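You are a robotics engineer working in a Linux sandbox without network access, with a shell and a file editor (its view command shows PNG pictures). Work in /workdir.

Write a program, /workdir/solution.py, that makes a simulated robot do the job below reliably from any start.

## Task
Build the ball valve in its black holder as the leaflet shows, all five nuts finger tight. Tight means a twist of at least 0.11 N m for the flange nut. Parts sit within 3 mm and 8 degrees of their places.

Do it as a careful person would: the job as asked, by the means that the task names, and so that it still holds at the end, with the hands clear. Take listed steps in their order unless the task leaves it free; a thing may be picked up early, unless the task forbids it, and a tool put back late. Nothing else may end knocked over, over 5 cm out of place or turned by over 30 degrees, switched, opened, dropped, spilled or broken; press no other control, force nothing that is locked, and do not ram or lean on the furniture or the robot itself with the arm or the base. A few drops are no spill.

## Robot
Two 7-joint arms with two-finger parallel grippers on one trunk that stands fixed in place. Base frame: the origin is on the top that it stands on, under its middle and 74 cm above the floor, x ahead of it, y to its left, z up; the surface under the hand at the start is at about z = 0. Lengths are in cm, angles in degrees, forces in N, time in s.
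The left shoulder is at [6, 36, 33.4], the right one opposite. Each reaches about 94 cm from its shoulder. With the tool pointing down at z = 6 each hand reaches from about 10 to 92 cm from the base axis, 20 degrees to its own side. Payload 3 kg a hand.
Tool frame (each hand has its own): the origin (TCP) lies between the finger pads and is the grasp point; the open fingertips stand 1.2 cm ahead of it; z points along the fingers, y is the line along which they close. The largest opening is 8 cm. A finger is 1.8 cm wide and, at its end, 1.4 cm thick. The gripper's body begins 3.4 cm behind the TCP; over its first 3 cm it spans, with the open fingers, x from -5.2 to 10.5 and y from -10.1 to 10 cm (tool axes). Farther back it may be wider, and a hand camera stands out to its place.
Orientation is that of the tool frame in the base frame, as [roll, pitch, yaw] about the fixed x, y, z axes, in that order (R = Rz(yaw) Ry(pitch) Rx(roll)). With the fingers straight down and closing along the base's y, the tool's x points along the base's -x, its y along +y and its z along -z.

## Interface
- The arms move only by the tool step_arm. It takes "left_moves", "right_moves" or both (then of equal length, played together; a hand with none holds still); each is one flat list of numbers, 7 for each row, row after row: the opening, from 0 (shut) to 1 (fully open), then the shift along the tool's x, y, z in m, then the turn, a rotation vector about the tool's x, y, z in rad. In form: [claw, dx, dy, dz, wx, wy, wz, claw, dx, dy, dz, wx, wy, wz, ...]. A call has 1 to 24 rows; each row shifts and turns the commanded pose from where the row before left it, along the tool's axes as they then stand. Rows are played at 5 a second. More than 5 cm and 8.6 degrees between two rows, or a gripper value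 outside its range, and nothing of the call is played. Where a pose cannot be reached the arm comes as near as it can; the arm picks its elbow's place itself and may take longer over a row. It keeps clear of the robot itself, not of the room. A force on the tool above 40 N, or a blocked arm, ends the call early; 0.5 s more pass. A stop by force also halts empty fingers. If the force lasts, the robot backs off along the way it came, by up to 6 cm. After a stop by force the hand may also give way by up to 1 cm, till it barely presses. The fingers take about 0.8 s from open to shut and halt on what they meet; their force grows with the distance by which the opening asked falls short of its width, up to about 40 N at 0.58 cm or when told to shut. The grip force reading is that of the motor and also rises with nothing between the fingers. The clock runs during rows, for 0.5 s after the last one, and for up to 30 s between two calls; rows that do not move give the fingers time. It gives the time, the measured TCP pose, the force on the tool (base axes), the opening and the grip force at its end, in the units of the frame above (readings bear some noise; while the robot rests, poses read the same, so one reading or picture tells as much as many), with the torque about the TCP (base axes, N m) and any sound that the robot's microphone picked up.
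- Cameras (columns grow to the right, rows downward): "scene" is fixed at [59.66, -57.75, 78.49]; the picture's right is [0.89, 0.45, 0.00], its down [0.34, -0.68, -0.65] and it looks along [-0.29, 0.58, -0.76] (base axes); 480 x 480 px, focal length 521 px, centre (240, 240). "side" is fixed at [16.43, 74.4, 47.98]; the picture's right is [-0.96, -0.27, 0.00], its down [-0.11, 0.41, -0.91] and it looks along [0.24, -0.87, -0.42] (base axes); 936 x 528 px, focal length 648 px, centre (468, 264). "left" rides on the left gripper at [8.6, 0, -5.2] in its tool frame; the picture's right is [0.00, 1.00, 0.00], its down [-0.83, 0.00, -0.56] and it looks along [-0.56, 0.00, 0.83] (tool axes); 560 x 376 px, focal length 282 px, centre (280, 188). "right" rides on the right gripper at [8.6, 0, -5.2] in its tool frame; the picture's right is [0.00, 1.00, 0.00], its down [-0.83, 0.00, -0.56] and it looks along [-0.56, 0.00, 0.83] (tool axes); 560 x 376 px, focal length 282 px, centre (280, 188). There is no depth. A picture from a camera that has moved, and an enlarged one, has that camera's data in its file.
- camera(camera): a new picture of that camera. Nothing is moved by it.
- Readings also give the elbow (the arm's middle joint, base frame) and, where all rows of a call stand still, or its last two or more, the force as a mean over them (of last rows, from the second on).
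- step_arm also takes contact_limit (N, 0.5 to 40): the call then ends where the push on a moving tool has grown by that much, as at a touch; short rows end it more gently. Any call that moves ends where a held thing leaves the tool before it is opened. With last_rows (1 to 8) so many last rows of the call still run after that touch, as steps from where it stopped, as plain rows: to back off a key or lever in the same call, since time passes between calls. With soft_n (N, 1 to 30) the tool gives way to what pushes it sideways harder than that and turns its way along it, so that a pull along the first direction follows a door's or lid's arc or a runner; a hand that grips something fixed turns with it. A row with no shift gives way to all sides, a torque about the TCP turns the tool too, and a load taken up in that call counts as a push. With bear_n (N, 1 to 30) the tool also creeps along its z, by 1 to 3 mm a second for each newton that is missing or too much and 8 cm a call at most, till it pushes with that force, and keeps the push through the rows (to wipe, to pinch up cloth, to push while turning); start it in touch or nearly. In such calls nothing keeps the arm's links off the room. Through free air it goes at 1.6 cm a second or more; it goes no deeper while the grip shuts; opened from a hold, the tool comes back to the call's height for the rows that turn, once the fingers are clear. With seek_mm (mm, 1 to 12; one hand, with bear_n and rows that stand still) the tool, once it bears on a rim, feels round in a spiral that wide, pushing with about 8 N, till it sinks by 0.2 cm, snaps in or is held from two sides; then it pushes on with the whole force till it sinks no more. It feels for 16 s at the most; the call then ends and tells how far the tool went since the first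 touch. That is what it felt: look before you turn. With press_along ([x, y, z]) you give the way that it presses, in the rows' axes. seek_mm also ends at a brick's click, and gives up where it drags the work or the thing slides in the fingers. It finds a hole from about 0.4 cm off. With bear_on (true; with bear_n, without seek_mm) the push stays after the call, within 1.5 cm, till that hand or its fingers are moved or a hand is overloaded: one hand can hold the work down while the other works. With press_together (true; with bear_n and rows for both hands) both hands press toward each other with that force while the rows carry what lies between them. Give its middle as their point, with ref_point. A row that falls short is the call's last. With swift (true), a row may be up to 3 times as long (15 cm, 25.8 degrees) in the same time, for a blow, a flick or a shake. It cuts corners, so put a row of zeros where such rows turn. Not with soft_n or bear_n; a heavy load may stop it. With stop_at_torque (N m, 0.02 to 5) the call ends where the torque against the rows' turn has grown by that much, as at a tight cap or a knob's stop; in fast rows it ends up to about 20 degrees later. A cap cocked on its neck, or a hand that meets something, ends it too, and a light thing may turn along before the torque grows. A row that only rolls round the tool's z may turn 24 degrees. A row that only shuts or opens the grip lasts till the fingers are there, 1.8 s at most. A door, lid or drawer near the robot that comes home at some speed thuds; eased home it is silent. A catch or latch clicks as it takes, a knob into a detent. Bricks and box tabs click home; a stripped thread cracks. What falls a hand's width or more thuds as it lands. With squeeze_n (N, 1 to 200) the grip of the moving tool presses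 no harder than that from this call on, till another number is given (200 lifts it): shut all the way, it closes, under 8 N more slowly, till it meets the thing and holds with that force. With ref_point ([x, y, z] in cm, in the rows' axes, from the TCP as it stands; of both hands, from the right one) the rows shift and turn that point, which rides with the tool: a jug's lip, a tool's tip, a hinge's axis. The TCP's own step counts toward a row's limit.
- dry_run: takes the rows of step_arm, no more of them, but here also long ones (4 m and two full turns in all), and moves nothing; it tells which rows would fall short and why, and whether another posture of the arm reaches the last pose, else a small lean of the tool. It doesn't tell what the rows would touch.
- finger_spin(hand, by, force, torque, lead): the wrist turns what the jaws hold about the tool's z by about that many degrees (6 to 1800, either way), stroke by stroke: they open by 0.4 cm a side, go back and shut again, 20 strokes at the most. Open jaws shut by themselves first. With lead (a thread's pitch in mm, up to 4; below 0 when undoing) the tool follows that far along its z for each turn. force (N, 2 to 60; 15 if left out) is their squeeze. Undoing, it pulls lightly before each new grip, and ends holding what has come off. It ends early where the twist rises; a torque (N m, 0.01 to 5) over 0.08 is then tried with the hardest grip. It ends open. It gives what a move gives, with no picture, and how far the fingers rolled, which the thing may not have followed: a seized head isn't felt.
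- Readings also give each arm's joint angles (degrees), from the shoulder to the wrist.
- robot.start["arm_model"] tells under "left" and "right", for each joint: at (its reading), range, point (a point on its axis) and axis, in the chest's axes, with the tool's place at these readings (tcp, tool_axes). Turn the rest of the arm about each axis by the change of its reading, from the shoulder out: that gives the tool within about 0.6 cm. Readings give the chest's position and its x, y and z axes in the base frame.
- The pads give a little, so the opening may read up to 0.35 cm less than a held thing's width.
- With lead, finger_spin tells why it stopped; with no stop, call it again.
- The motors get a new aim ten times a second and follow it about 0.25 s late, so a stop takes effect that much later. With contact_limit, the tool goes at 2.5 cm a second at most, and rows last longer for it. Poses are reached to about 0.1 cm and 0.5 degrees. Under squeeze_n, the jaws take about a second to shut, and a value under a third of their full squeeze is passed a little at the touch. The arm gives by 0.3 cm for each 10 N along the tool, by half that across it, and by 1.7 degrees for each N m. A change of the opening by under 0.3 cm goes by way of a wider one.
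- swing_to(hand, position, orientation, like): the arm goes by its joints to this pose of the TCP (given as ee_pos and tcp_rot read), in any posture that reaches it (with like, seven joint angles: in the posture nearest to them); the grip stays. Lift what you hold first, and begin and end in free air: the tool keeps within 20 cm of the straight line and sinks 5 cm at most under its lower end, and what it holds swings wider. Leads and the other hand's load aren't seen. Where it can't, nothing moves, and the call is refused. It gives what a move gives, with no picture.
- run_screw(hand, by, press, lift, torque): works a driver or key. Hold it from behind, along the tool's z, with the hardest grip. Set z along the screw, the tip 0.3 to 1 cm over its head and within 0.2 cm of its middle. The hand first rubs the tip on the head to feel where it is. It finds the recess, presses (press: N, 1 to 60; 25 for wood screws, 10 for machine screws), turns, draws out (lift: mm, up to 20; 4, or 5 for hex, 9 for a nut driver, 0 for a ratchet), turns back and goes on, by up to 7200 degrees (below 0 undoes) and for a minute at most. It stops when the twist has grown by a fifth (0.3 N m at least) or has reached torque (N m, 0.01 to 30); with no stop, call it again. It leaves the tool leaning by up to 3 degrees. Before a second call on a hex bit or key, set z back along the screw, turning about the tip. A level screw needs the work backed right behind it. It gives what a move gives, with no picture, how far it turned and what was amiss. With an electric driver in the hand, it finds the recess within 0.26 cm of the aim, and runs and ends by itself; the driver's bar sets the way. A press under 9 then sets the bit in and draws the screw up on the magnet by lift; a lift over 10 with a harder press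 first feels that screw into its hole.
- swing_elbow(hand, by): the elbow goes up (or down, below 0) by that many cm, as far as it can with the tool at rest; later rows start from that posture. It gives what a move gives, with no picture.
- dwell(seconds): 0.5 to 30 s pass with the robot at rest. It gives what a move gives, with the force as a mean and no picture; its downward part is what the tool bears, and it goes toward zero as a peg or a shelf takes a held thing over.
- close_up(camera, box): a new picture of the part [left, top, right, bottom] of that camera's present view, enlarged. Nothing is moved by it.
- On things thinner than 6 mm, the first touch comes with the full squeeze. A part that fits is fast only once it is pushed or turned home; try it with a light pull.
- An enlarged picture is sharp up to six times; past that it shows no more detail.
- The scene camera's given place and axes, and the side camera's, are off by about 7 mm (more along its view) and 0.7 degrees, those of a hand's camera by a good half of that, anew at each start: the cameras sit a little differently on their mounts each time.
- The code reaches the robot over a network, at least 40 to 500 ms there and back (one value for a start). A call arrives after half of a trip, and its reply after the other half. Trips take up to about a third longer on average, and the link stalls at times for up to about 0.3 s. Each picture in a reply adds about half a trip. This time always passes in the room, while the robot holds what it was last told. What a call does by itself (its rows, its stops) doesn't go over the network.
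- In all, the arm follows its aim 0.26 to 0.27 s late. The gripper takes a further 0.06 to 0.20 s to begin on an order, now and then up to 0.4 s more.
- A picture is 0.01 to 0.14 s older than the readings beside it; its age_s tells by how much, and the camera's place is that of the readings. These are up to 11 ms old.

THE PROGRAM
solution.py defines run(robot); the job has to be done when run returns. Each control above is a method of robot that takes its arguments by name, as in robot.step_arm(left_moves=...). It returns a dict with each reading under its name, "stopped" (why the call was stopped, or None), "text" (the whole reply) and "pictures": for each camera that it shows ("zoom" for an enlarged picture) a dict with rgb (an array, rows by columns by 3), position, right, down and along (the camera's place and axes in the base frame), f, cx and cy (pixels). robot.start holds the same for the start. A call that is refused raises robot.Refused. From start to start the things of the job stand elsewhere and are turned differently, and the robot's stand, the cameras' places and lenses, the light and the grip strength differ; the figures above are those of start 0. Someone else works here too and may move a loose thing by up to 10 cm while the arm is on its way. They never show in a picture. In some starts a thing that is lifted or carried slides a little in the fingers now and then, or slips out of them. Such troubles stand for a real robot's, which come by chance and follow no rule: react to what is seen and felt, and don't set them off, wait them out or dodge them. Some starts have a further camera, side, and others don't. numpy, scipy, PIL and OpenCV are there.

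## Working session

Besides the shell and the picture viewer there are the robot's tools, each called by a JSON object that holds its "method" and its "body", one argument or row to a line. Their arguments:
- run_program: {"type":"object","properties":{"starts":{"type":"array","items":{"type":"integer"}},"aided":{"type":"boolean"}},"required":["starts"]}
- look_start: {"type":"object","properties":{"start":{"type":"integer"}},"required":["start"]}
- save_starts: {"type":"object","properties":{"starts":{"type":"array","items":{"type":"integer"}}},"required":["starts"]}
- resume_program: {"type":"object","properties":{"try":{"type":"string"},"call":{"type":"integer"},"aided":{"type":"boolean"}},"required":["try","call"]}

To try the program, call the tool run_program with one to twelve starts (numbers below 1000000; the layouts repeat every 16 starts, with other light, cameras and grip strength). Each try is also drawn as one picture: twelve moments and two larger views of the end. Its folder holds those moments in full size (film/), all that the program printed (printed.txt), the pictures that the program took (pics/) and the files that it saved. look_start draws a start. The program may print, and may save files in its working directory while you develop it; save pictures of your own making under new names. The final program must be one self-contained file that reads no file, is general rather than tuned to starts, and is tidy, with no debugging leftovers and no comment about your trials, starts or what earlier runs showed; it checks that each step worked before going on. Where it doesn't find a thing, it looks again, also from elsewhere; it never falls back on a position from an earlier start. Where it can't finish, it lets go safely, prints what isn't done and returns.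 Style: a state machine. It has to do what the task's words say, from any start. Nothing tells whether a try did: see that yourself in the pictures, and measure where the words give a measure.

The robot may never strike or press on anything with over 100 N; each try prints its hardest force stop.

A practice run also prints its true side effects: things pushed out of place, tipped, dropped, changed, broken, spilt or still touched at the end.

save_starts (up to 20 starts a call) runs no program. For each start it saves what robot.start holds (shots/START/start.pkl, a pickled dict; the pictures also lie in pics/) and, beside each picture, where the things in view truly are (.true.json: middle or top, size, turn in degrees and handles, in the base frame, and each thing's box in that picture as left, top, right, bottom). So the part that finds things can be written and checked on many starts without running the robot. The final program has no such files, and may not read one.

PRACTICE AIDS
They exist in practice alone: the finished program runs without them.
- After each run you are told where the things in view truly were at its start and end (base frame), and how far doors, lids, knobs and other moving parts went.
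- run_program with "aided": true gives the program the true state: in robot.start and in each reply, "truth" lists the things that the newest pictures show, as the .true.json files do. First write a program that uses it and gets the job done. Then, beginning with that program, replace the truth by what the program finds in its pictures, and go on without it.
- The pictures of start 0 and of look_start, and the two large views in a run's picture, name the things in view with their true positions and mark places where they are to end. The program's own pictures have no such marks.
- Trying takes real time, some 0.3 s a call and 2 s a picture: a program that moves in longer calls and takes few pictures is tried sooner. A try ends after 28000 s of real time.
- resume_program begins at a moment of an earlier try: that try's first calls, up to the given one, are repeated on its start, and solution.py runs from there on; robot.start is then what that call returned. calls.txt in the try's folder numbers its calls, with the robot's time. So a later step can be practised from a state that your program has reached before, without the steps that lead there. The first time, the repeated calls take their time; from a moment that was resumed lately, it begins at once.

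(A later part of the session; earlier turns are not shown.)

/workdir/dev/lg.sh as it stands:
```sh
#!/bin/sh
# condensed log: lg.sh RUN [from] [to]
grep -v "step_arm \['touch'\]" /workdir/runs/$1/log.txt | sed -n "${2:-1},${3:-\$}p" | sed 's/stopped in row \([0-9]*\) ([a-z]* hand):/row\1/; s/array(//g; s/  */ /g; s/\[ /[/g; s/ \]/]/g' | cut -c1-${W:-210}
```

{"method": "run_program", "body": {
  "starts": [65,79,70,71,69,66,77,74],
  "aided": true
}}

```text
start 65: the program ran to its end; ended at 3980 s after 2164 calls; force stops 1, the hardest at 40 N; side effects: none; picture: runs/029_start65/film.png
truly, at the start (base frame, cm): valve seat middle [29.5, 27.5, 2.7], turned -90.0 degrees; valve seat middle [29.5, 34.0, 2.7], turned -90.0 degrees; valve ball middle [31.7, 46.7, 6.6], turned -8.0 degrees; thrust washer middle [37.0, 27.5, 1.8], turned -90.0 degrees; bonnet gasket middle [40.5, 37.6, 1.8], turned -92.0 degrees; valve bonnet middle [24.0, -24.9, 2.3], turned -178.0 degrees; packing ring middle [39.9, -1.0, 1.0], turned -6.0 degrees; gland bush middle [42.7, -5.4, 1.4], turned -178.0 degrees; valve lever middle [43.7, -17.3, 2.1], turned -96.0 degrees; steel washer middle [44.8, 29.5, 0.9], turned -88.0 degrees; flange nut middle [20.7, 17.2, 0.6], turned -172.0 degrees; flange nut middle [50.5, -25.4, 0.6], turned 171.0 degrees; flange nut middle [34.5, -15.8, 1.4], turned 73.0 degrees; flange nut middle [17.0, -29.0, 0.6], turned -19.0 degrees; flange nut middle [49.0, -3.1, 0.8], turned 177.0 degrees; leaflet middle [59.6, 20.9, 13.3], turned -89.0 degrees
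truly, at the end (base frame, cm): valve seat middle [36.0, 12.9, 4.0], turned -90.0 degrees; valve seat middle [36.0, 9.0, 4.0], turned -90.0 degrees; valve ball middle [36.0, 10.9, 7.4], turned -90.0 degrees; thrust washer middle [36.0, 11.0, 6.1], turned -138.0 degrees; bonnet gasket middle [36.0, 11.0, 6.4], turned -90.0 degrees; valve bonnet middle [36.0, 10.9, 8.1], turned -90.0 degrees; packing ring middle [36.0, 10.9, 8.8], turned -20.0 degrees; gland bush middle [36.0, 10.9, 9.9], turned -146.0 degrees; valve lever middle [36.0, 5.9, 10.5], turned -90.0 degrees; steel washer middle [36.1, 10.8, 11.8], turned -140.0 degrees; flange nut middle [37.9, 7.5, 8.0], turned 166.0 degrees; flange nut middle [34.1, 14.5, 8.0], turned -130.0 degrees; flange nut middle [34.1, 7.5, 8.0], turned 49.0 degrees; flange nut middle [11.1, -28.9, 0.6], turned -11.0 degrees; flange nut middle [37.9, 14.5, 8.0], turned -130.0 degrees
nut: it has moved
steel washer: the grip missed
nut: no nut is to be seen
nut: no nut is to be seen
nut: no nut is to be seen
nut: no nut is to be seen
nut: no nut is to be seen
nut: no nut is to be seen
nut: no nut is to be seen
left: 1 sim 3980 cpu 774

start 79: the program ran to its end; ended at 6790 s after 3414 calls; force stops 0; side effects: none; picture: runs/029_start79/film.png
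truly, at the start (base frame, cm): valve seat middle [15.6, -2.1, 2.7], turned -45.0 degrees; valve seat middle [11.0, 2.5, 2.7], turned -45.0 degrees; thrust washer middle [20.9, 3.2, 1.8], turned -45.0 degrees; bonnet gasket middle [12.8, 16.6, 1.5], turned -48.0 degrees; valve bonnet middle [16.8, -13.9, 1.6], turned 68.0 degrees; packing ring middle [28.2, -22.7, 0.4], turned 170.0 degrees; gland bush middle [40.7, -15.9, 0.6], turned -154.0 degrees; valve lever middle [52.3, -23.6, 1.3], turned -42.0 degrees; steel washer middle [21.3, 9.2, 0.9], turned -34.0 degrees; flange nut middle [56.4, -47.6, 0.6], turned 121.0 degrees; flange nut middle [49.9, -34.9, 1.4], turned 51.0 degrees; flange nut middle [41.6, -47.2, 0.6], turned -110.0 degrees; flange nut middle [43.3, -22.6, 1.4], turned -26.0 degrees; flange nut middle [29.6, -36.6, 0.6], turned 79.0 degrees; leaflet middle [52.0, 4.3, 13.3], turned -45.0 degrees; ball valve housing middle [31.8, -9.2, 5.0], turned -45.0 degrees
truly, at the end (base frame, cm): valve seat middle [30.5, -7.8, 4.0], turned -45.0 degrees; valve seat middle [33.2, -10.5, 4.0], turned -45.0 degrees; valve ball middle [31.9, -9.2, 7.4], turned -46.0 degrees; thrust washer middle [31.8, -9.2, 6.1], turned -79.0 degrees; bonnet gasket middle [31.9, -9.2, 6.4], turned -46.0 degrees; valve bonnet middle [31.9, -9.2, 8.1], turned 135.0 degrees; packing ring middle [31.9, -9.2, 8.8], turned -172.0 degrees; gland bush middle [31.9, -9.2, 9.9], turned -137.0 degrees; valve lever middle [35.4, -12.8, 10.6], turned -46.0 degrees; steel washer middle [32.0, -9.3, 11.8], turned -74.0 degrees; flange nut middle [30.7, -5.4, 8.0], turned -146.0 degrees; flange nut middle [33.0, -13.0, 8.0], turned 31.0 degrees; flange nut middle [28.0, -8.0, 8.0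], turned -87.0 degrees; flange nut middle [35.7, -10.3, 8.0], turned -55.0 degrees; flange nut middle [29.8, -8.2, 8.2], turned 34.0 degrees
ball: it slipped out
thrust washer: it slipped out
gasket: it has moved
nut: it is not in its place
nut: no nut is to be seen
nut: no nut is to be seen
nut: no nut is to be seen
nut: no nut is to be seen
nut: no nut is to be seen
nut: no nut is to be seen
nut: no nut is to be seen
left: 1 sim 6789 cpu 941

start 70: the program ran to its end; ended at 2072 s after 1079 calls; force stops 0; side effects: none; picture: runs/029_start70/film.png
truly, at the start (base frame, cm): valve seat middle [24.5, 22.5, 2.7], turned -90.0 degrees; valve seat middle [24.5, 29.0, 2.7], turned -90.0 degrees; valve ball middle [35.9, 42.3, 6.6], turned -125.0 degrees; thrust washer middle [32.0, 22.5, 1.8], turned -90.0 degrees; bonnet gasket middle [34.9, 30.7, 1.5], turned -89.0 degrees; valve bonnet middle [12.9, 5.5, 1.6], turned -169.0 degrees; packing ring middle [37.8, -31.9, 1.2], turned 52.0 degrees; gland bush middle [37.6, -3.6, 0.6], turned -41.0 degrees; valve lever middle [36.7, -21.4, 1.7], turned -82.0 degrees; steel washer middle [36.7, 22.2, 0.9], turned -95.0 degrees; flange nut middle [33.2, 17.3, 0.8], turned -10.0 degrees; flange nut middle [12.5, -5.9, 0.6], turned -158.0 degrees; flange nut middle [27.9, -33.2, 1.0], turned -112.0 degrees; flange nut middle [18.8, -6.4, 1.0], turned 62.0 degrees; flange nut middle [23.3, -15.2, 1.4], turned 132.0 degrees; leaflet middle [58.6, 0.0, 13.3], turned -92.0 degrees
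truly, at the end (base frame, cm): valve seat middle [31.0, 7.9, 4.0], turned -90.0 degrees; valve seat middle [31.1, 4.1, 4.0], turned -90.0 degrees; valve ball middle [31.1, 5.9, 7.4], turned 87.0 degrees; thrust washer middle [31.1, 5.9, 6.1], turned -83.0 degrees; bonnet gasket middle [31.1, 6.0, 6.4], turned 90.0 degrees; valve bonnet middle [31.1, 5.9, 8.1], turned 90.0 degrees; packing ring middle [31.1, 5.9, 8.8], turned 148.0 degrees; gland bush middle [31.1, 5.9, 9.9], turned -37.0 degrees; valve lever middle [31.2, 0.9, 11.0], turned -88.0 degrees; steel washer middle [31.1, 5.8, 11.7], turned -121.0 degrees; flange nut middle [31.1, 5.8, 12.4], turned -159.0 degrees; flange nut middle [29.1, 9.5, 8.0], turned -133.0 degrees; flange nut middle [32.9, 9.5, 8.0], turned -130.0 degrees; flange nut middle [29.1, 2.5, 8.0], turned -14.0 degrees; flange nut middle [32.9, 2.5, 8.0], turned 169.0 degrees
lever: it has moved
The valve is built.
left: 0 sim 2072 cpu 198

start 71: the program ran to its end; ended at 2121 s after 1028 calls; force stops 0; side effects: none; picture: runs/029_start71/film.png
truly, at the start (base frame, cm): valve seat middle [24.5, 22.5, 2.7], turned -90.0 degrees; valve seat middle [24.5, 29.0, 2.7], turned -90.0 degrees; valve ball middle [10.6, 22.7, 5.8], turned 83.0 degrees; thrust washer middle [32.0, 22.5, 1.8], turned -90.0 degrees; bonnet gasket middle [37.6, 35.7, 1.5], turned -88.0 degrees; valve bonnet middle [10.7, 9.8, 1.6], turned 27.0 degrees; packing ring middle [46.0, -26.5, 0.4], turned 80.0 degrees; gland bush middle [41.3, -36.1, 0.6], turned 121.0 degrees; valve lever middle [40.0, -18.4, 1.9], turned -89.0 degrees; steel washer middle [31.9, 26.7, 0.9], turned -95.0 degrees; flange nut middle [21.2, -19.8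, 1.4], turned -167.0 degrees; flange nut middle [42.3, 1.6, 0.6], turned 3.0 degrees; flange nut middle [21.7, 7.5, 0.6], turned -117.0 degrees; flange nut middle [50.1, -25.2, 0.6], turned 134.0 degrees; flange nut middle [21.7, 1.5, 0.6], turned 100.0 degrees; leaflet middle [57.6, 3.2, 13.3], turned -95.0 degrees
truly, at the end (base frame, cm): valve seat middle [31.0, 7.9, 4.0], turned -90.0 degrees; valve seat middle [31.0, 4.0, 4.0], turned -90.0 degrees; valve ball middle [31.0, 5.9, 7.4], turned 87.0 degrees; thrust washer middle [31.0, 5.9, 6.1], turned -122.0 degrees; bonnet gasket middle [31.0, 5.9, 6.4], turned 89.0 degrees; valve bonnet middle [31.0, 6.0, 8.1], turned -91.0 degrees; packing ring middle [31.0, 5.9, 8.8], turned 128.0 degrees; gland bush middle [31.0, 5.9, 9.9], turned -137.0 degrees; valve lever middle [31.2, 0.9, 11.0], turned -88.0 degrees; steel washer middle [31.1, 5.9, 11.7], turned -119.0 degrees; flange nut middle [31.0, 5.9, 12.4], turned -157.0 degrees; flange nut middle [29.1, 9.5, 8.0], turned -13.0 degrees; flange nut middle [29.1, 2.5, 8.0], turned -16.0 degrees; flange nut middle [32.9, 9.5, 8.0], turned 109.0 degrees; flange nut middle [32.9, 2.5, 8.0], turned 168.0 degrees
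gland bush: it has moved
The valve is built.
left: 0 sim 2121 cpu 197

start 69: the program ran to its end; ended at 2345 s after 1114 calls; force stops 0; side effects: none; picture: runs/029_start69/film.png
truly, at the start (base frame, cm): valve seat middle [29.5, 27.5, 2.7], turned -90.0 degrees; valve seat middle [29.5, 34.0, 2.7], turned -90.0 degrees; valve ball middle [29.4, 45.9, 6.6], turned -176.0 degrees; thrust washer middle [37.0, 27.5, 1.8], turned -90.0 degrees; bonnet gasket middle [40.5, 37.3, 1.8], turned -65.0 degrees; valve bonnet middle [22.0, 19.5, 2.0], turned 75.0 degrees; packing ring middle [44.6, 3.0, 0.4], turned 110.0 degrees; gland bush middle [21.6, -19.7, 0.6], turned -174.0 degrees; valve lever middle [33.4, -18.5, 1.3], turned -63.0 degrees; steel washer middle [43.2, 29.2, 0.9], turned -97.0 degrees; flange nut middle [36.2, -0.2, 0.8], turned -3.0 degrees; flange nut middle [52.7, -13.1, 0.6], turned -124.0 degrees; flange nut middle [27.7, -7.1, 1.4], turned 33.0 degrees; flange nut middle [26.5, 8.1, 0.6], turned -134.0 degrees; flange nut middle [49.3, -14.4, 0.8], turned 168.0 degrees; leaflet middle [59.4, 12.4, 13.3], turned -91.0 degrees
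truly, at the end (base frame, cm): valve seat middle [36.0, 12.9, 4.0], turned -90.0 degrees; valve seat middle [36.1, 9.1, 4.0], turned -90.0 degrees; valve ball middle [36.1, 10.9, 7.4], turned 86.0 degrees; thrust washer middle [36.1, 10.9, 6.1], turned -139.0 degrees; bonnet gasket middle [36.0, 11.0, 6.4], turned -90.0 degrees; valve bonnet middle [36.1, 10.9, 8.1], turned 90.0 degrees; packing ring middle [36.1, 10.9, 8.8], turned 124.0 degrees; gland bush middle [36.1, 10.9, 9.9], turned -160.0 degrees; valve lever middle [36.2, 5.9, 11.0], turned -89.0 degrees; steel washer middle [36.1, 10.9, 11.7], turned -149.0 degrees; flange nut middle [34.1, 14.5, 8.0], turned -130.0 degrees; flange nut middle [37.9, 14.5, 8.0], turned -9.0 degrees; flange nut middle [37.9, 7.5, 8.0], turned 51.0 degrees; flange nut middle [34.1, 7.5, 8.0], turned -71.0 degrees; flange nut middle [36.1, 10.8, 12.4], turned 82.0 degrees
The valve is built.
left: 0 sim 2344 cpu 251

start 66: the program ran to its end; ended at 1900 s after 1028 calls; force stops 0; side effects: none; picture: runs/029_start66/film.png
truly, at the start (base frame, cm): valve seat middle [15.6, -2.1, 2.7], turned -45.0 degrees; valve seat middle [11.0, 2.5, 2.7], turned -45.0 degrees; valve ball middle [25.6, 15.5, 5.8], turned 13.0 degrees; thrust washer middle [20.9, 3.2, 1.8], turned -45.0 degrees; bonnet gasket middle [10.7, 13.6, 1.5], turned -23.0 degrees; valve bonnet middle [34.9, -34.8, 2.0], turned -159.0 degrees; packing ring middle [25.3, -15.8, 0.4], turned 1.0 degrees; gland bush middle [51.7, -11.8, 1.1], turned -19.0 degrees; valve lever middle [47.7, -25.8, 1.3], turned -56.0 degrees; steel washer middle [21.0, 10.5, 0.9], turned -36.0 degrees; flange nut middle [44.0, -8.8, 0.6], turned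 153.0 degrees; flange nut middle [50.6, -37.2, 1.4], turned -67.0 degrees; flange nut middle [44.0, -37.0, 1.4], turned 129.0 degrees; flange nut middle [43.3, -55.3, 0.6], turned 61.0 degrees; flange nut middle [28.5, -43.0, 0.6], turned 162.0 degrees; leaflet middle [53.7, 8.0, 13.3], turned -47.0 degrees
truly, at the end (base frame, cm): valve seat middle [30.5, -7.8, 4.0], turned -45.0 degrees; valve seat middle [33.2, -10.5, 4.0], turned -45.0 degrees; valve ball middle [31.8, -9.2, 7.4], turned -47.0 degrees; thrust washer middle [31.8, -9.2, 6.1], turned -60.0 degrees; bonnet gasket middle [31.9, -9.2, 6.4], turned -45.0 degrees; valve bonnet middle [31.8, -9.1, 8.1], turned 134.0 degrees; packing ring middle [31.9, -9.2, 8.8], turned 1.0 degrees; gland bush middle [31.9, -9.2, 9.9], turned 100.0 degrees; valve lever middle [35.5, -12.6, 11.0], turned -44.0 degrees; steel washer middle [31.8, -9.2, 11.7], turned -54.0 degrees; flange nut middle [30.7, -5.3, 8.0], turned 154.0 degrees; flange nut middle [31.9, -9.2, 12.4], turned -80.0 degrees; flange nut middle [35.6, -10.3, 8.0], turned 92.0 degrees; flange nut middle [28.0, -8.0, 8.0], turned 152.0 degrees; flange nut middle [32.9, -13.0, 8.0], turned -149.0 degrees
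nut: it has moved
steel washer: it cannot be reached
The valve is built.
left: 0 sim 1900 cpu 186

start 77: the program ran to its end; ended at 1767 s after 963 calls; force stops 0; side effects: none; picture: runs/029_start77/film.png
truly, at the start (base frame, cm): valve seat middle [29.5, -2.5, 2.7], turned -90.0 degrees; valve seat middle [29.5, 4.0, 2.7], turned -90.0 degrees; valve ball middle [18.5, -9.8, 5.8], turned -124.0 degrees; thrust washer middle [37.0, -2.5, 1.8], turned -90.0 degrees; bonnet gasket middle [38.6, 10.1, 1.6], turned -64.0 degrees; valve bonnet middle [32.0, -39.3, 2.4], turned -70.0 degrees; packing ring middle [15.1, -56.3, 0.4], turned -28.0 degrees; gland bush middle [22.7, -27.0, 0.6], turned -44.0 degrees; valve lever middle [40.2, -47.0, 1.3], turned -92.0 degrees; steel washer middle [41.0, -1.1, 0.9], turned -87.0 degrees; flange nut middle [29.5, -58.1, 1.0], turned -19.0 degrees; flange nut middle [16.5, -18.0, 0.6], turned 93.0 degrees; flange nut middle [41.0, -67.1, 0.6], turned -100.0 degrees; flange nut middle [48.3, -11.6, 0.6], turned 139.0 degrees; flange nut middle [26.4, -12.4, 0.6], turned -155.0 degrees; leaflet middle [63.8, -24.8, 13.3], turned -91.0 degrees
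truly, at the end (base frame, cm): valve seat middle [36.0, -17.0, 4.0], turned -90.0 degrees; valve seat middle [36.0, -20.9, 4.0], turned -90.0 degrees; valve ball middle [36.0, -19.0, 7.4], turned -92.0 degrees; thrust washer middle [36.0, -19.0, 6.1], turned -81.0 degrees; bonnet gasket middle [36.0, -19.0, 6.4], turned -89.0 degrees; valve bonnet middle [36.0, -19.0, 8.1], turned -89.0 degrees; packing ring middle [36.0, -19.0, 8.8], turned 122.0 degrees; gland bush middle [35.9, -19.0, 9.9], turned -13.0 degrees; valve lever middle [36.2, -24.0, 11.0], turned -87.0 degrees; steel washer middle [35.9, -19.1, 11.7], turned -114.0 degrees; flange nut middle [36.0, -19.1, 12.4], turned -38.0 degrees; flange nut middle [34.1, -15.4, 8.0], turned 107.0 degrees; flange nut middle [34.1, -22.4, 8.0], turned -71.0 degrees; flange nut middle [37.9, -22.5, 8.0], turned 105.0 degrees; flange nut middle [37.9, -15.5, 8.0], turned 167.0 degrees
packing ring: it has moved
The valve is built.
left: 0 sim 1767 cpu 168

start 74: the program ran to its end; ended at 2154 s after 1058 calls; force stops 0; side effects: none; picture: runs/029_start74/film.png
truly, at the start (base frame, cm): valve seat middle [24.5, 12.5, 2.7], turned -90.0 degrees; valve seat middle [24.5, 19.0, 2.7], turned -90.0 degrees; valve ball middle [5.0, 20.6, 5.8], turned 126.0 degrees; thrust washer middle [32.0, 12.5, 1.8], turned -90.0 degrees; bonnet gasket middle [34.7, 26.3, 1.5], turned -112.0 degrees; valve bonnet middle [12.4, -2.5, 1.6], turned 159.0 degrees; packing ring middle [14.9, -12.1, 0.4], turned 9.0 degrees; gland bush middle [44.0, -37.7, 0.6], turned -93.0 degrees; valve lever middle [30.2, -32.9, 1.3], turned -99.0 degrees; steel washer middle [38.9, 16.0, 0.9], turned -85.0 degrees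; flange nut middle [42.8, 2.4, 0.6], turned -39.0 degrees; flange nut middle [14.9, -17.1, 0.6], turned 113.0 degrees; flange nut middle [28.9, -47.1, 0.6], turned 35.0 degrees; flange nut middle [49.7, -33.1, 0.6], turned -63.0 degrees; flange nut middle [19.1, -10.9, 0.6], turned -132.0 degrees; leaflet middle [59.6, -9.0, 13.3], turned -90.0 degrees
truly, at the end (base frame, cm): valve seat middle [31.0, -2.1, 4.0], turned -90.0 degrees; valve seat middle [31.0, -5.9, 4.0], turned -90.0 degrees; valve ball middle [31.0, -4.0, 7.4], turned 85.0 degrees; thrust washer middle [31.0, -4.0, 6.1], turned -100.0 degrees; bonnet gasket middle [31.0, -4.0, 6.4], turned -90.0 degrees; valve bonnet middle [31.0, -4.0, 8.1], turned 89.0 degrees; packing ring middle [31.0, -4.0, 8.8], turned 30.0 degrees; gland bush middle [31.0, -4.0, 9.9], turned 6.0 degrees; valve lever middle [31.0, -9.0, 11.0], turned -90.0 degrees; steel washer middle [31.0, -4.0, 11.7], turned -120.0 degrees; flange nut middle [29.1, -7.5, 8.0], turned -14.0 degrees; flange nut middle [29.1, -0.5, 8.0], turned 109.0 degrees; flange nut middle [32.9, -0.5, 8.0], turned 110.0 degrees; flange nut middle [31.0, -4.1, 12.4], turned -40.0 degrees; flange nut middle [32.9, -7.5, 8.0], turned -132.0 degrees
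gasket: it slipped out
The valve is built.
left: 0 sim 2154 cpu 157
```

```bash
cd /workdir; W=260 sh dev/lg.sh 029_start65 | grep -v "head pan" | grep -n "it has moved" | head -3; W=300 sh dev/lg.sh 029_start65 | grep -v "head pan" | grep -B14 -A25 "nut: it has moved" | head -70; grep -n "40 N\|force on" runs/029_start65/log.txt | cut -c1-250 | head
```

```text
191:[459 850s] PRINT nut: it has moved
[436 800s] nut v116 [-3.51 -1.87 8.03] yaw 1.3 tilt 0.2 h 0.05 | nut [-3.5 -1.9 8.] y-29 t0 
[439 806s] tighten True need 0.170 given 16 rolled 10.2 open 1.27 G 38 F [-0.2, 1.0, 0.6]
[440 806s] nut v117 [-3.51 -1.87 8.02] yaw -7.3 tilt 0.2 h 0.04 | nut [-3.5 -1.9 8.] y-37 t0 
[443 811s] tighten True need 0.170 given 16 rolled 3.2 open 1.28 G 38 F [0.3, 0.1, 1.4]
[444 811s] nut v118 [-3.54 -1.88 8.] yaw -7.7 tilt 0.1 h 0.02 | nut [-3.5 -1.9 8.] y-38 t0 
[445 812s] TICK_OFF nut cpu 91 real 811 rss 284
[445 812s] FIND nut cpu 91 real 811 rss 284
[453 837s] examine nut True [119, 120] [40.01 -18.97 0.6] yaw 160.1 tilt 0.0 {'nut': 1.16} | nut [40. -19. 0.6] y70 t0
[453 837s] PICK nut cpu 95 real 826 rss 284
[455 843s] ! dry_run ["left hand would fall short: row 1 (row 1: the arm would meet the robot's body; short by 14.1 cm and 0.0 degrees; another posture of the arm reaches the last pose)"]
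[455 843s] approach 1 None
[455 843s] approach 0 None
[455 843s] approach 0 None
[458 850s] approach 1 #0 left cost 2.7 lean 27 yaw -145 lift 0.00 w 1.50
[459 850s] PRINT nut: it has moved
[459 850s] RECOVER nut cpu 98 real 836 rss 299
[459 850s] FIND nut cpu 98 real 836 rss 299
[464 858s] examine nut False [122, 123] [40.01 -18.97 0.6] yaw 90.0 tilt 0.0 {'nut': 0.05} | 
[474 878s] survey 145 leve1.17(31,8) pack1.08(12,4) glan1.03(17,7) stee0.97(-19,9) nut0.88(27,-1) nut0.82(14,13)
[478 884s] examine nut True [127, 128] [26.85 -1.46 1.4] yaw 129.7 tilt 0.0 {'nut': 1.16} | nut [26.8 -1.5 1.4] y162 t0
[478 884s] PICK nut cpu 106 real 860 rss 299
[484 903s] approach 6 #0 left cost 1.3 lean 0 yaw -140 lift 0.00 w 1.30
[489 908s] shut -> 1.23 G 38 [0.4, 0.2, 0.9]
[489 908s] gripped 1.23 refit [0. 0.02 0.01] err [0.04 -0.01 -0.11] F [0.4, 0.2, 0.9]
[492 910s] held v130 same [-0.03 0. 1.11] open 1.23 | [-0.1 0. 1.1]
[492 910s] CARRY nut cpu 107 real 873 rss 299
[496 916s] held v131 same [-0.03 0. 1.11] open 1.23 | [3.2 1.8 3.7] [0. -0. 1.1]
[496 916s] INSERT nut cpu 107 real 879 rss 299
[499 920s] NOT IN h 1.16 off [0.02 0.02] F [-1.0, -0.4, -0.1] T [-0.03, 0.04, -0.03]
[500 926s] ! step_arm ['the left tool went since the first touch: [0.01, -0.16, -0.03]', 'row2 it sank and bears again, or is held from two sides; the commanded pose is now the measured one']
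[500 926s] in h 0.79 off [-0. -0.1] F [-0.9, 3.9, 0.7] T [-0.07, -0.02, 0.01]
[501 928s] CHECK nut cpu 107 real 894 rss 299
[505 930s] stem [132, 133] top [-0.05 0.01 13.15] yaw 2.3 | ball [-0. -0. 7.4] y0 t0
[505 930s] placed [132, 133] [3.43 -1.84 8.86] yaw 1.5 tilt 0.3 h 0.88 merit 1.23 | nut [3.5 -1.9 8.8] y151 t0
[505 930s] SCREW nut cpu 108 real 897 rss 299
[509 935s] approach 2 #0 left cost 1.9 lean 0 yaw -120 lift 0.88 w 1.30
[513 939s] nut v134 [3.52 -1.97 8.85] yaw 2.2 tilt 0.1 h 0.87 | nut [3.5 -1.9 8.8] y151 t0 
[515 954s] spin (60.0, 1.1) False
[516 954s] nut v135 [3.51 -1.99 8.73] yaw 8.3 tilt 0.1 h 0.75 | nut [3.5 -1.9 8.7] y157 t0 
[519 970s] spin (60.0, 1.1) False
395:[843 1534s]    ! step_arm ['stopped in row 1 (left hand): the force on the tool passed its limit at 40 N (the readings are from after the stop); the commanded pose is now the measured one']
```

```bash
cd /workdir; W=330 sh dev/lg.sh 029_start79 | grep -v "head pan" | grep -B32 -A12 "nut: it is not in its place" | head -70
```

```text
[730 1535s] tighten False need 0.170 given 13 rolled 19.7 open 1.26 G 36 F [3.6, -1.6, -0.1]
[731 1535s] nut v197 [3.5 1.89 8.11] yaw 40.3 tilt 0.2 h 0.13 | nut [3.5 1.9 8.] y13 t0 
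[734 1539s] spin (60.0, 1.1) True
[735 1539s] nut v198 [3.51 1.89 8.05] yaw 27.6 tilt 0.1 h 0.07 | nut [3.5 1.9 8.] y-1 t0 
[738 1544s] tighten True need 0.170 given 13 rolled 5.5 open 1.23 G 36 F [-0.2, 0.4, 0.1]
[739 1544s] nut v199 [3.5 1.91 8.07] yaw 23.9 tilt 0.1 h 0.09 | nut [3.5 1.9 8.] y-5 t0 
[742 1548s] tighten True need 0.170 given 13 rolled 2.1 open 1.23 G 36 F [0.4, -0.7, -0.2]
[743 1548s] nut v200 [3.51 1.9 8.04] yaw 22.5 tilt 0.2 h 0.06 | nut [3.5 1.9 8.] y-6 t0 
[744 1550s] TICK_OFF nut cpu 313 real 1301 rss 362
[744 1550s] FIND nut cpu 313 real 1301 rss 362
[749 1556s] examine nut True [201, 202] [17.79 -21. 0.58] yaw 38.4 tilt 0.0 {'nut': 1.1} | nut [17.8 -21. 0.6] y124 t0
[749 1556s] PICK nut cpu 316 real 1307 rss 362
[755 1578s] approach 6 #0 left cost 1.7 lean 0 yaw -127 lift 0.00 w 1.30
[760 1584s] shut -> 1.25 G 36 [0.3, 0.4, 0.1]
[760 1584s] gripped 1.25 refit [-0.02 0. -0.06] err [-0.03 0.01 -0.01] F [0.3, 0.4, 0.1]
[763 1587s] held v204 MOVED [0.03 0. 0.15] rot [-0. 39.2 0.] [0.07 0. 1.16] open 1.25 | [-0. 0. 0.8]
[763 1587s] CARRY nut cpu 318 real 1324 rss 362
[769 1598s] held v205 same [0.07 0. 1.16] open 1.25 | [0. -0. 0.9]
[769 1598s] INSERT nut cpu 318 real 1335 rss 362
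[772 1602s] NOT IN h 1.43 off [-0.02 -0.01] F [0.0, 0.2, 1.4] T [0.0, -0.02, 0.03]
[773 1607s] ! step_arm ['the left tool went since the first touch: [0.07, 0.24, -0.77]', 'row2 it sank and bears again, or is held from two sides; the commanded pose is now the measured one']
[773 1607s] in h 0.64 off [0.06 0.24] F [-0.4, -0.1, 0.6] T [0.0, -0.02, -0.01]
[774 1608s] CHECK nut cpu 318 real 1348 rss 362
[778 1610s] stem [206, 207] top [0.08 -0.08 13.16] yaw 9.9 | ball [0. -0. 7.4] y13 t0
[778 1610s] placed [206, 207] [-3.32 -1.87 8.4] yaw 11.3 tilt 0.5 h 0.42 merit 0.70 | nut [-3.7 -1.5 8.8] y160 t50
[781 1617s] stem [206, 207, 208] top [0.05 -0.05 13.17] yaw 11.2 | ball [0. -0. 7.4] y13 t0
[781 1617s] placed [206, 207, 208] [-3.55 -1.78 8.48] yaw 39.7 tilt 2.3 h 0.50 merit 0.56 | nut [-3.7 -1.5 8.8] y160 t50
[783 1620s] stem [206, 207, 208, 209] top [-0.04 0.05 13.13] yaw 12.2 | ball [0. -0. 7.4] y13 t0
[783 1620s] placed [206, 207, 208, 209] [-3.52 -1.82 7.98] yaw 50.5 tilt 0.3 h 0.00 merit 0.48 | nut [-3.7 -1.5 8.8] y160 t50
[785 1627s] stem [206, 207, 208, 209, 210] top [-0.04 0.04 13.12] yaw 12.9 | ball [0. -0. 7.4] y13 t0
[785 1627s] placed [206, 207, 208, 209, 210] [-3.54 -1.82 7.99] yaw 42.1 tilt 0.5 h 0.01 merit 0.48 | nut [-3.7 -1.5 8.8] y160 t50
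[795 1646s] survey 145 leve1.29(27,4) nut1.02(45,-10) nut1.08(34,-20) nut1.04(31,-5) pack0.79(64,-30) glan0.97(11,1) pack1.07(7,-12) stee0.91(-20,5)
[795 1646s] PRINT nut: it is not in its place
[795 1646s] RECOVER nut cpu 327 real 1379 rss 362
[795 1646s] FIND nut cpu 327 real 1379 rss 362
[799 1654s] examine nut True [215, 216] [33.86 -19.95 0.61] yaw 143.9 tilt 0.0 {'nut': 1.19} | nut [33.8 -20. 0.6] y-64 t0
[799 1654s] PICK nut cpu 330 real 1385 rss 362
[802 1662s] approach 6 #0 right cost 1.6 lean 10 yaw -21 lift 0.00 w 1.30
[807 1668s] shut -> 1.26 G 36 [-0.1, -0.5, -1.0]
[807 1668s] gripped 1.26 refit [-0. -0. 0.] err [-0.05 0.06 0.03] F [-0.1, -0.5, -1.0]
[810 1671s] held v218 same [-0.09 0. 0.97] open 1.26 | [-0.1 -0. 1.]
[810 1671s] CARRY nut cpu 331 real 1396 rss 362
[814 1677s] held v219 same [-0.09 0. 0.97] open 1.26 | [-0.1 0. 1.1] [-0.5 0.4 2.9]
[814 1677s] INSERT nut cpu 332 real 1403 rss 362
[815 1679s] NOT IN h 2.43 off [0.18 0.] F [-0.1, 0.4, 0.2] T [0.02, 0.03, 0.01]
```

```bash
cd /workdir; python3 dev/show.py 029_start79 3 1 203 204 205 206 208 210; W=250 sh dev/lg.sh 029_start65 | grep -v "head pan" | grep -B14 -A12 "passed its limit"; cat src/e_finding.py | sed -n '/^def slid/,/^def [a-r]/p'
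```

```text
[818 1496s] held v200 same [4.53 0. 0.85] open 1.95 | [-0.4 -0. 0.8]
[818 1496s] INSERT lever cpu 160 real 1430 rss 309
[819 1496s] stem [201] top [0.03 0. 13.15] yaw -0.0 | ball [0.1 -0. 7.4] y0 t0
[822 1504s] in h -0.01 off [-0.02 0.01] F [-0.3, 0.2, -0.6] T [0.01, 0.02, 0.02]
[823 1505s] CHECK lever cpu 160 real 1441 rss 309
[827 1507s] stem [202, 203] top [-0.01 -0.06 13.15] yaw -0.0 | ball [0.1 -0. 7.4] y0 t1
[827 1507s] placed [202, 203] [7.29 -0.01 10.29] yaw 0.1 tilt 8.9 h 0.38 merit 1.05 | lever [5.1 -0. 10.5] y0 t8
[830 1513s] stem [202, 203, 204] top [0.03 -0.06 13.15] yaw 0.0 | ball [0.1 -0. 7.4] y0 t1
[830 1513s] placed [202, 203, 204] [7.44 0. 10.19] yaw -0.0 tilt 6.1 h -0.08 merit 0.98 | lever [5.1 -0. 10.5] y0 t8
[830 1513s] TICK_OFF lever cpu 162 real 1448 rss 309
[830 1513s] FIND steel washer cpu 162 real 1448 rss 309
[834 1520s] examine steel washer True [205, 206] [-18.4 8.85 0.85] yaw 89.7 tilt 0.0 {'steel ': 1.07} | steel [-18.5 8.8 0.9] y1 t0
[834 1520s] PICK steel washer cpu 164 real 1454 rss 309
[837 1528s] approach 2 #0 left cost 2.6 lean 0 yaw 15 lift 0.18 w 2.15
[843 1534s] ! step_arm ['row1 the force on the tool passed its limit at 40 N (the readings are from after the stop); the commanded pose is now the measured one']
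[843 1534s] shut -> 2.85 G 0 [0.8, 0.6, 1.0]
[844 1536s] PRINT steel washer: the grip missed
[844 1536s] RECOVER steel washer cpu 164 real 1461 rss 309
[844 1536s] FIND steel washer cpu 164 real 1461 rss 309
[849 1542s] examine steel washer True [208, 209] [-18.32 8.85 0.88] yaw -50.1 tilt 0.0 {'steel ': 1.04} | steel [-18.3 8.8 0.9] y4 t0
[849 1542s] PICK steel washer cpu 166 real 1467 rss 309
[854 1553s] approach 2 #0 right cost 2.9 lean 0 yaw 25 lift 0.15 w 2.15
[860 1559s] shut -> 2.12 G 38 [-0.9, 1.1, 3.3]
[860 1559s] gripped 2.12 refit [0.03 0.01 -0.1] err [-0. 0.17 -0.22] F [-0.9, 1.1, 3.3]
[863 1562s] held v211 same [0.01 0. 1.27] open 2.12 | [0.1 -0. 1.2]
[863 1562s] CARRY steel washer cpu 167 real 1479 rss 309
[867 1567s] held v212 same [0.01 0. 1.27] open 2.12 | [0. 0. 1.1]
def slid(kind, pose, pinched, axis, view):
    """The pose of a part that is pinched at a point along an axis: this one, unless it has plainly sunk or tipped."""
    downward = unit(np.cross(axis, np.cross(axis, Z)))

    def worth(candidate):
        return support(kind.shape, candidate, [view], 0.06, downward) + support(kind.shape, candidate, [view], 0.06)

    def refined(start, freedom):
        tipping = np.r_[np.cross(axis, start[:3, 3] - pinched), axis]
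        spread = np.array([np.r_[0.005 * X, 0, 0, 0], np.r_[0.005 * Y, 0, 0, 0], np.r_[0.02 * axis, 0, 0, 0],
                           np.r_[freedom * downward, 0, 0, 0], 0.3 * freedom * tipping]).T
        return fit(kind.shape, start, [view], spread, (0.15, 0.1, 0.06, 0.04))

    sunk = np.outer(np.arange(-0.1, 2.0, 0.08), downward)
    swings = [0] if kind is SEAT else range(-45, 46, 3)  # a seat is seen edge-on and looks the same however it tips
    tipped = [frame(pinched) @ turn(axis, degrees) @ frame(-pinched) @ pose for degrees in swings]
    poses = [refined(pose, 0.01), refined(max((frame(offset) @ pose for offset in sunk), key=worth), 0.03),
             refined(search(kind.shape, tipped, [view], sunk, kind.grain)[0][1], 0.05)]
    best = np.argmax([worth(each) - handicap for each, handicap in zip(poses, (0, 0.2, 0.4))])
    changed = np.linalg.norm(apply(poses[best], kind.focus) - apply(pose, kind.focus)) > 0.25 \
        or angle_of(inverse(pose) @ poses[best]) > 6
    now, before = (support(kind.shape, each, [view], 0.06) / kind.clarity for each in (poses[best], poses[0]))
    return poses[best] if best and changed and now > np.clip(1.8 * before, 0.42, 0.7) else pose


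def blobs(view, colour, least_area, height):
```

View /workdir/v/a.png

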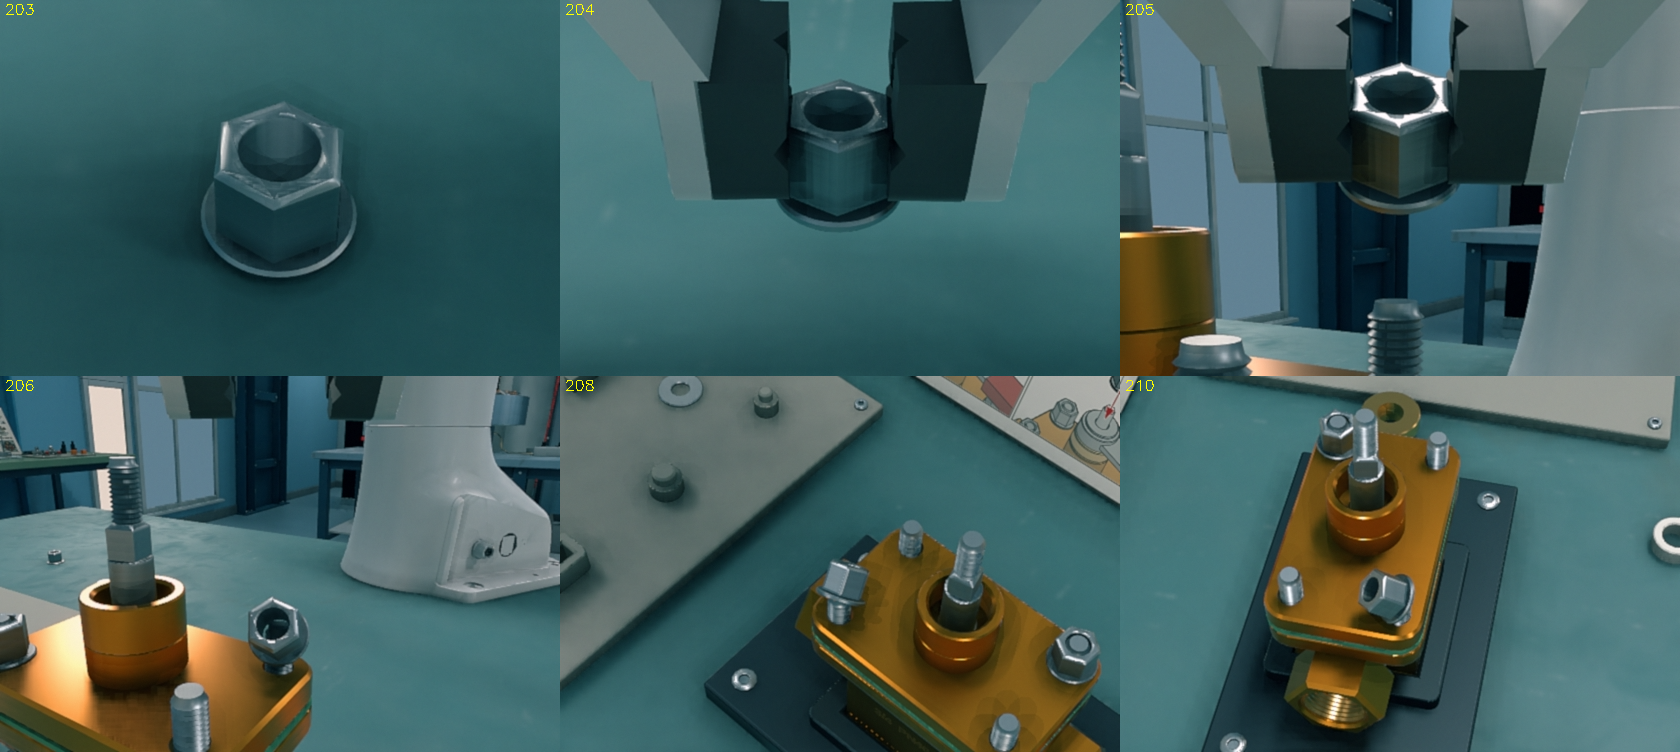

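```bash
cd /workdir; grep -H "MOVED" runs/02[2-9]_start*/log.txt | sed 's/runs\///; s/\/log.txt//' | cut -c1-200; cat src/d_vision.py | sed -n '/^def fit/,$p'
```

```text
022_start22:[227 431s]   held v73 MOVED [0.01 0.   0.38] rot [ 0.   0.1 -0. ] [-0.04  0.    2.5 ] open 0.60 | [ 0.1 -0.   2.4]
022_start27:[184 326s]   held v56 MOVED [-3.02  0.01  2.61] rot [ -0.  -45.4   0. ] [1.11 0.01 6.6 ] open 1.15 | [0.2 0.1 3. ]
022_start31:[122 234s]   held v35 MOVED [0.76 0.01 0.49] rot [ 0.  30.4  0. ] [0.85 0.01 2.68] open 0.63 | [ 0.2 -0.1  2.3]
023_start32:[804 1730s]   held v193 MOVED [-0.15  0.02  0.41] rot [-0.  0.  0.] [6.3  0.02 4.02] open 1.92 | [1.8 0.1 2. ]
023_start35:[244 376s]   held v69 MOVED [-0.42 -0.03  1.98] rot [  0.  -27.1  -0. ] [ 2.5  -0.03  3.05] open 5.48 | [ 2.6 -0.1  2.9]
023_start35:[762 1385s]   held v188 MOVED [ 0.02 -0.01 -0.11] rot [ 0.  14.8  0. ] [-0.21 -0.01  1.14] open 1.88 | [-0.2 -0.   1.1]
023_start40:[173 317s]   held v50 MOVED [-0.   -0.02  1.45] rot [-0.  -0.1 -0. ] [ 0.08 -0.02  9.27] open 0.71 | [-0.   0.   6.1]
023_start40:[298 531s]   held v80 MOVED [ 0.    0.02 -0.11] rot [-0.   6.1 -0. ] [0.04 0.02 0.78] open 1.28 | [0.  0.1 0.8]
023_start46:[826 1469s]   held v203 MOVED [-0.   -0.01 -0.08] rot [ -0.  -22.2   0. ] [ 0.04 -0.01  1.14] open 2.06 | [ 0.  -0.   1.1]
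025_start49:[127 227s]   held v42 MOVED [ 0.   -0.02  0.3 ] rot [0.  0.1 0. ] [-0.04 -0.02  2.33] open 0.60 | [-0.1 -0.   2.5]
025_start49:[131 232s]   held v43 MOVED [ 0.01 -0.01  0.61] rot [0.  0.2 0. ] [-0.04 -0.02  2.95] open 0.54 | [-0.   0.   2.9]
025_start49:[265 443s]   held v74 MOVED [ 0.03 -0.03  0.38] rot [-0. -1. -0.] [ 0.36 -0.03  2.97] open 2.79 | [0.2 0.  2.2]
025_start53:[148 302s]   held v56 MOVED [-0.    0.02  0.29] rot [ 0. -0. -0.] [-0.02  0.02  2.38] open 0.61 | [-0.  0.  2.]
029_start66:[107 202s]   held v37 MOVED [ 0.08 -0.03  0.46] rot [-0.   0.1 -0. ] [ 0.46 -0.03  2.57] open 0.62 | [ 0.4 -0.   1.7]
029_start69:[289 541s]   held v82 MOVED [-0.    0.01  0.58] rot [-0. -0.  0.] [-0.02  0.01  3.2 ] open 2.76 | [-0.  -0.   2.4]
029_start70:[256 418s]   held v70 MOVED [-0.   -0.01  0.26] rot [-0.  -3.1 -0. ] [ 3.07 -0.01  1.45] open 5.51 | [ 3.1 -0.   1.3]
029_start70:[873 1653s]   held v209 MOVED [-0.    0.   -0.03] rot [ -0.  -45.1   0. ] [-0.03  0.    1.27] open 2.11 | [-0.  -0.   1.1]
029_start74:[909 1810s]   held v213 MOVED [ 0.   -0.02 -0.12] rot [ -0.  -25.6  -0. ] [-0.1  -0.02  1.09] open 2.15 | [-0.1  0.   1.1]
029_start77:[803 1471s]   held v196 MOVED [-0.18 -0.01  0.32] rot [0.  0.1 0. ] [ 3.24 -0.01  3.47] open 1.91 | [-1.  -0.   0.9]
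029_start79:[763 1587s]   held v204 MOVED [0.03 0.   0.15] rot [-0.  39.2  0. ] [0.07 0.   1.16] open 1.25 | [-0.   0.   0.8]
def fit(shape, pose, views, spread, reaches=(0.3, 0.2, 0.12, 0.07, 0.05), prior=None):
    """Pull the shape's edges onto those in the views.

    spread gives how far the pose may plausibly lie from the prior: three shifts (cm) and three turns
    (degrees) along the base axes, or a 6 x 6 matrix whose columns are such steps (cm and rad).
    """
    prior = pose if prior is None else prior
    if np.ndim(spread) == 1:
        spread = np.diag(np.r_[spread[:3], np.radians(spread[3:])])
    for reach in reaches:
        blocks = []
        for view in views:
            points, pixels, normals = view.model_edges(shape, pose)
            if len(points) >= 5:
                limit = max(2.5, reach * view.scale(pose[:3, 3]))
                offsets, worth = view.match(pixels, normals, limit)
                gain = view.sensitivity(points, normals)
                slopes = np.c_[gain, np.cross(points - pose[:3, 3], gain)]
                blocks.append(np.c_[np.c_[slopes, offsets] / limit, worth])
        if not blocks:
            break
        rows = np.vstack(blocks)
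        moved = np.r_[pose[:3, 3] - prior[:3, 3], rotvec(pose @ inverse(prior))]
        amounts = robust_solve(rows[:, :6] @ spread, rows[:, 6] + rows[:, :6] @ moved, rows[:, 7], rows[:, 6])
        pose = nudged(prior, spread @ amounts)
    return pose


def robust_solve(slopes, offsets, worth, misfit):
    """Least squares that shrugs off stray matches; each unknown has a prior of one."""
    for width in (1.0, 0.6, 0.4, 0.3, 0.25):
        weights = 4 * worth / (1 + (misfit / width) ** 2) ** 1.5
        normal = slopes.T @ (slopes * weights[:, None]) + np.eye(slopes.shape[1])
        amounts = np.linalg.solve(normal, slopes.T @ (weights * offsets))
        misfit = offsets - slopes @ amounts
    return amounts


def support(shape, pose, views, slack=0.04, along=None):
    """The share of the shape's visible edges that the views bear out.

    With along, each edge counts by how much a shift in that direction would move it.
    """
    borne, total = 0.0, 5.0 if along is None else 1.0
    for view in views:
        points, pixels, normals = view.model_edges(shape, pose)
        if len(points) >= 5:
            scale = view.scale(pose[:3, 3])
            limit = max(1.0, slack * scale)
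            offsets, worth = view.match(pixels, normals, 2 * limit + 1)
            counts = np.ones(len(points)) if along is None else (view.sensitivity(points, normals) @ along / scale) ** 2
            borne += counts @ (np.minimum(2.5 * worth, 1) * np.exp(-(offsets / limit) ** 4 / 2))
            total += counts.sum()
    return float(borne / total)
```

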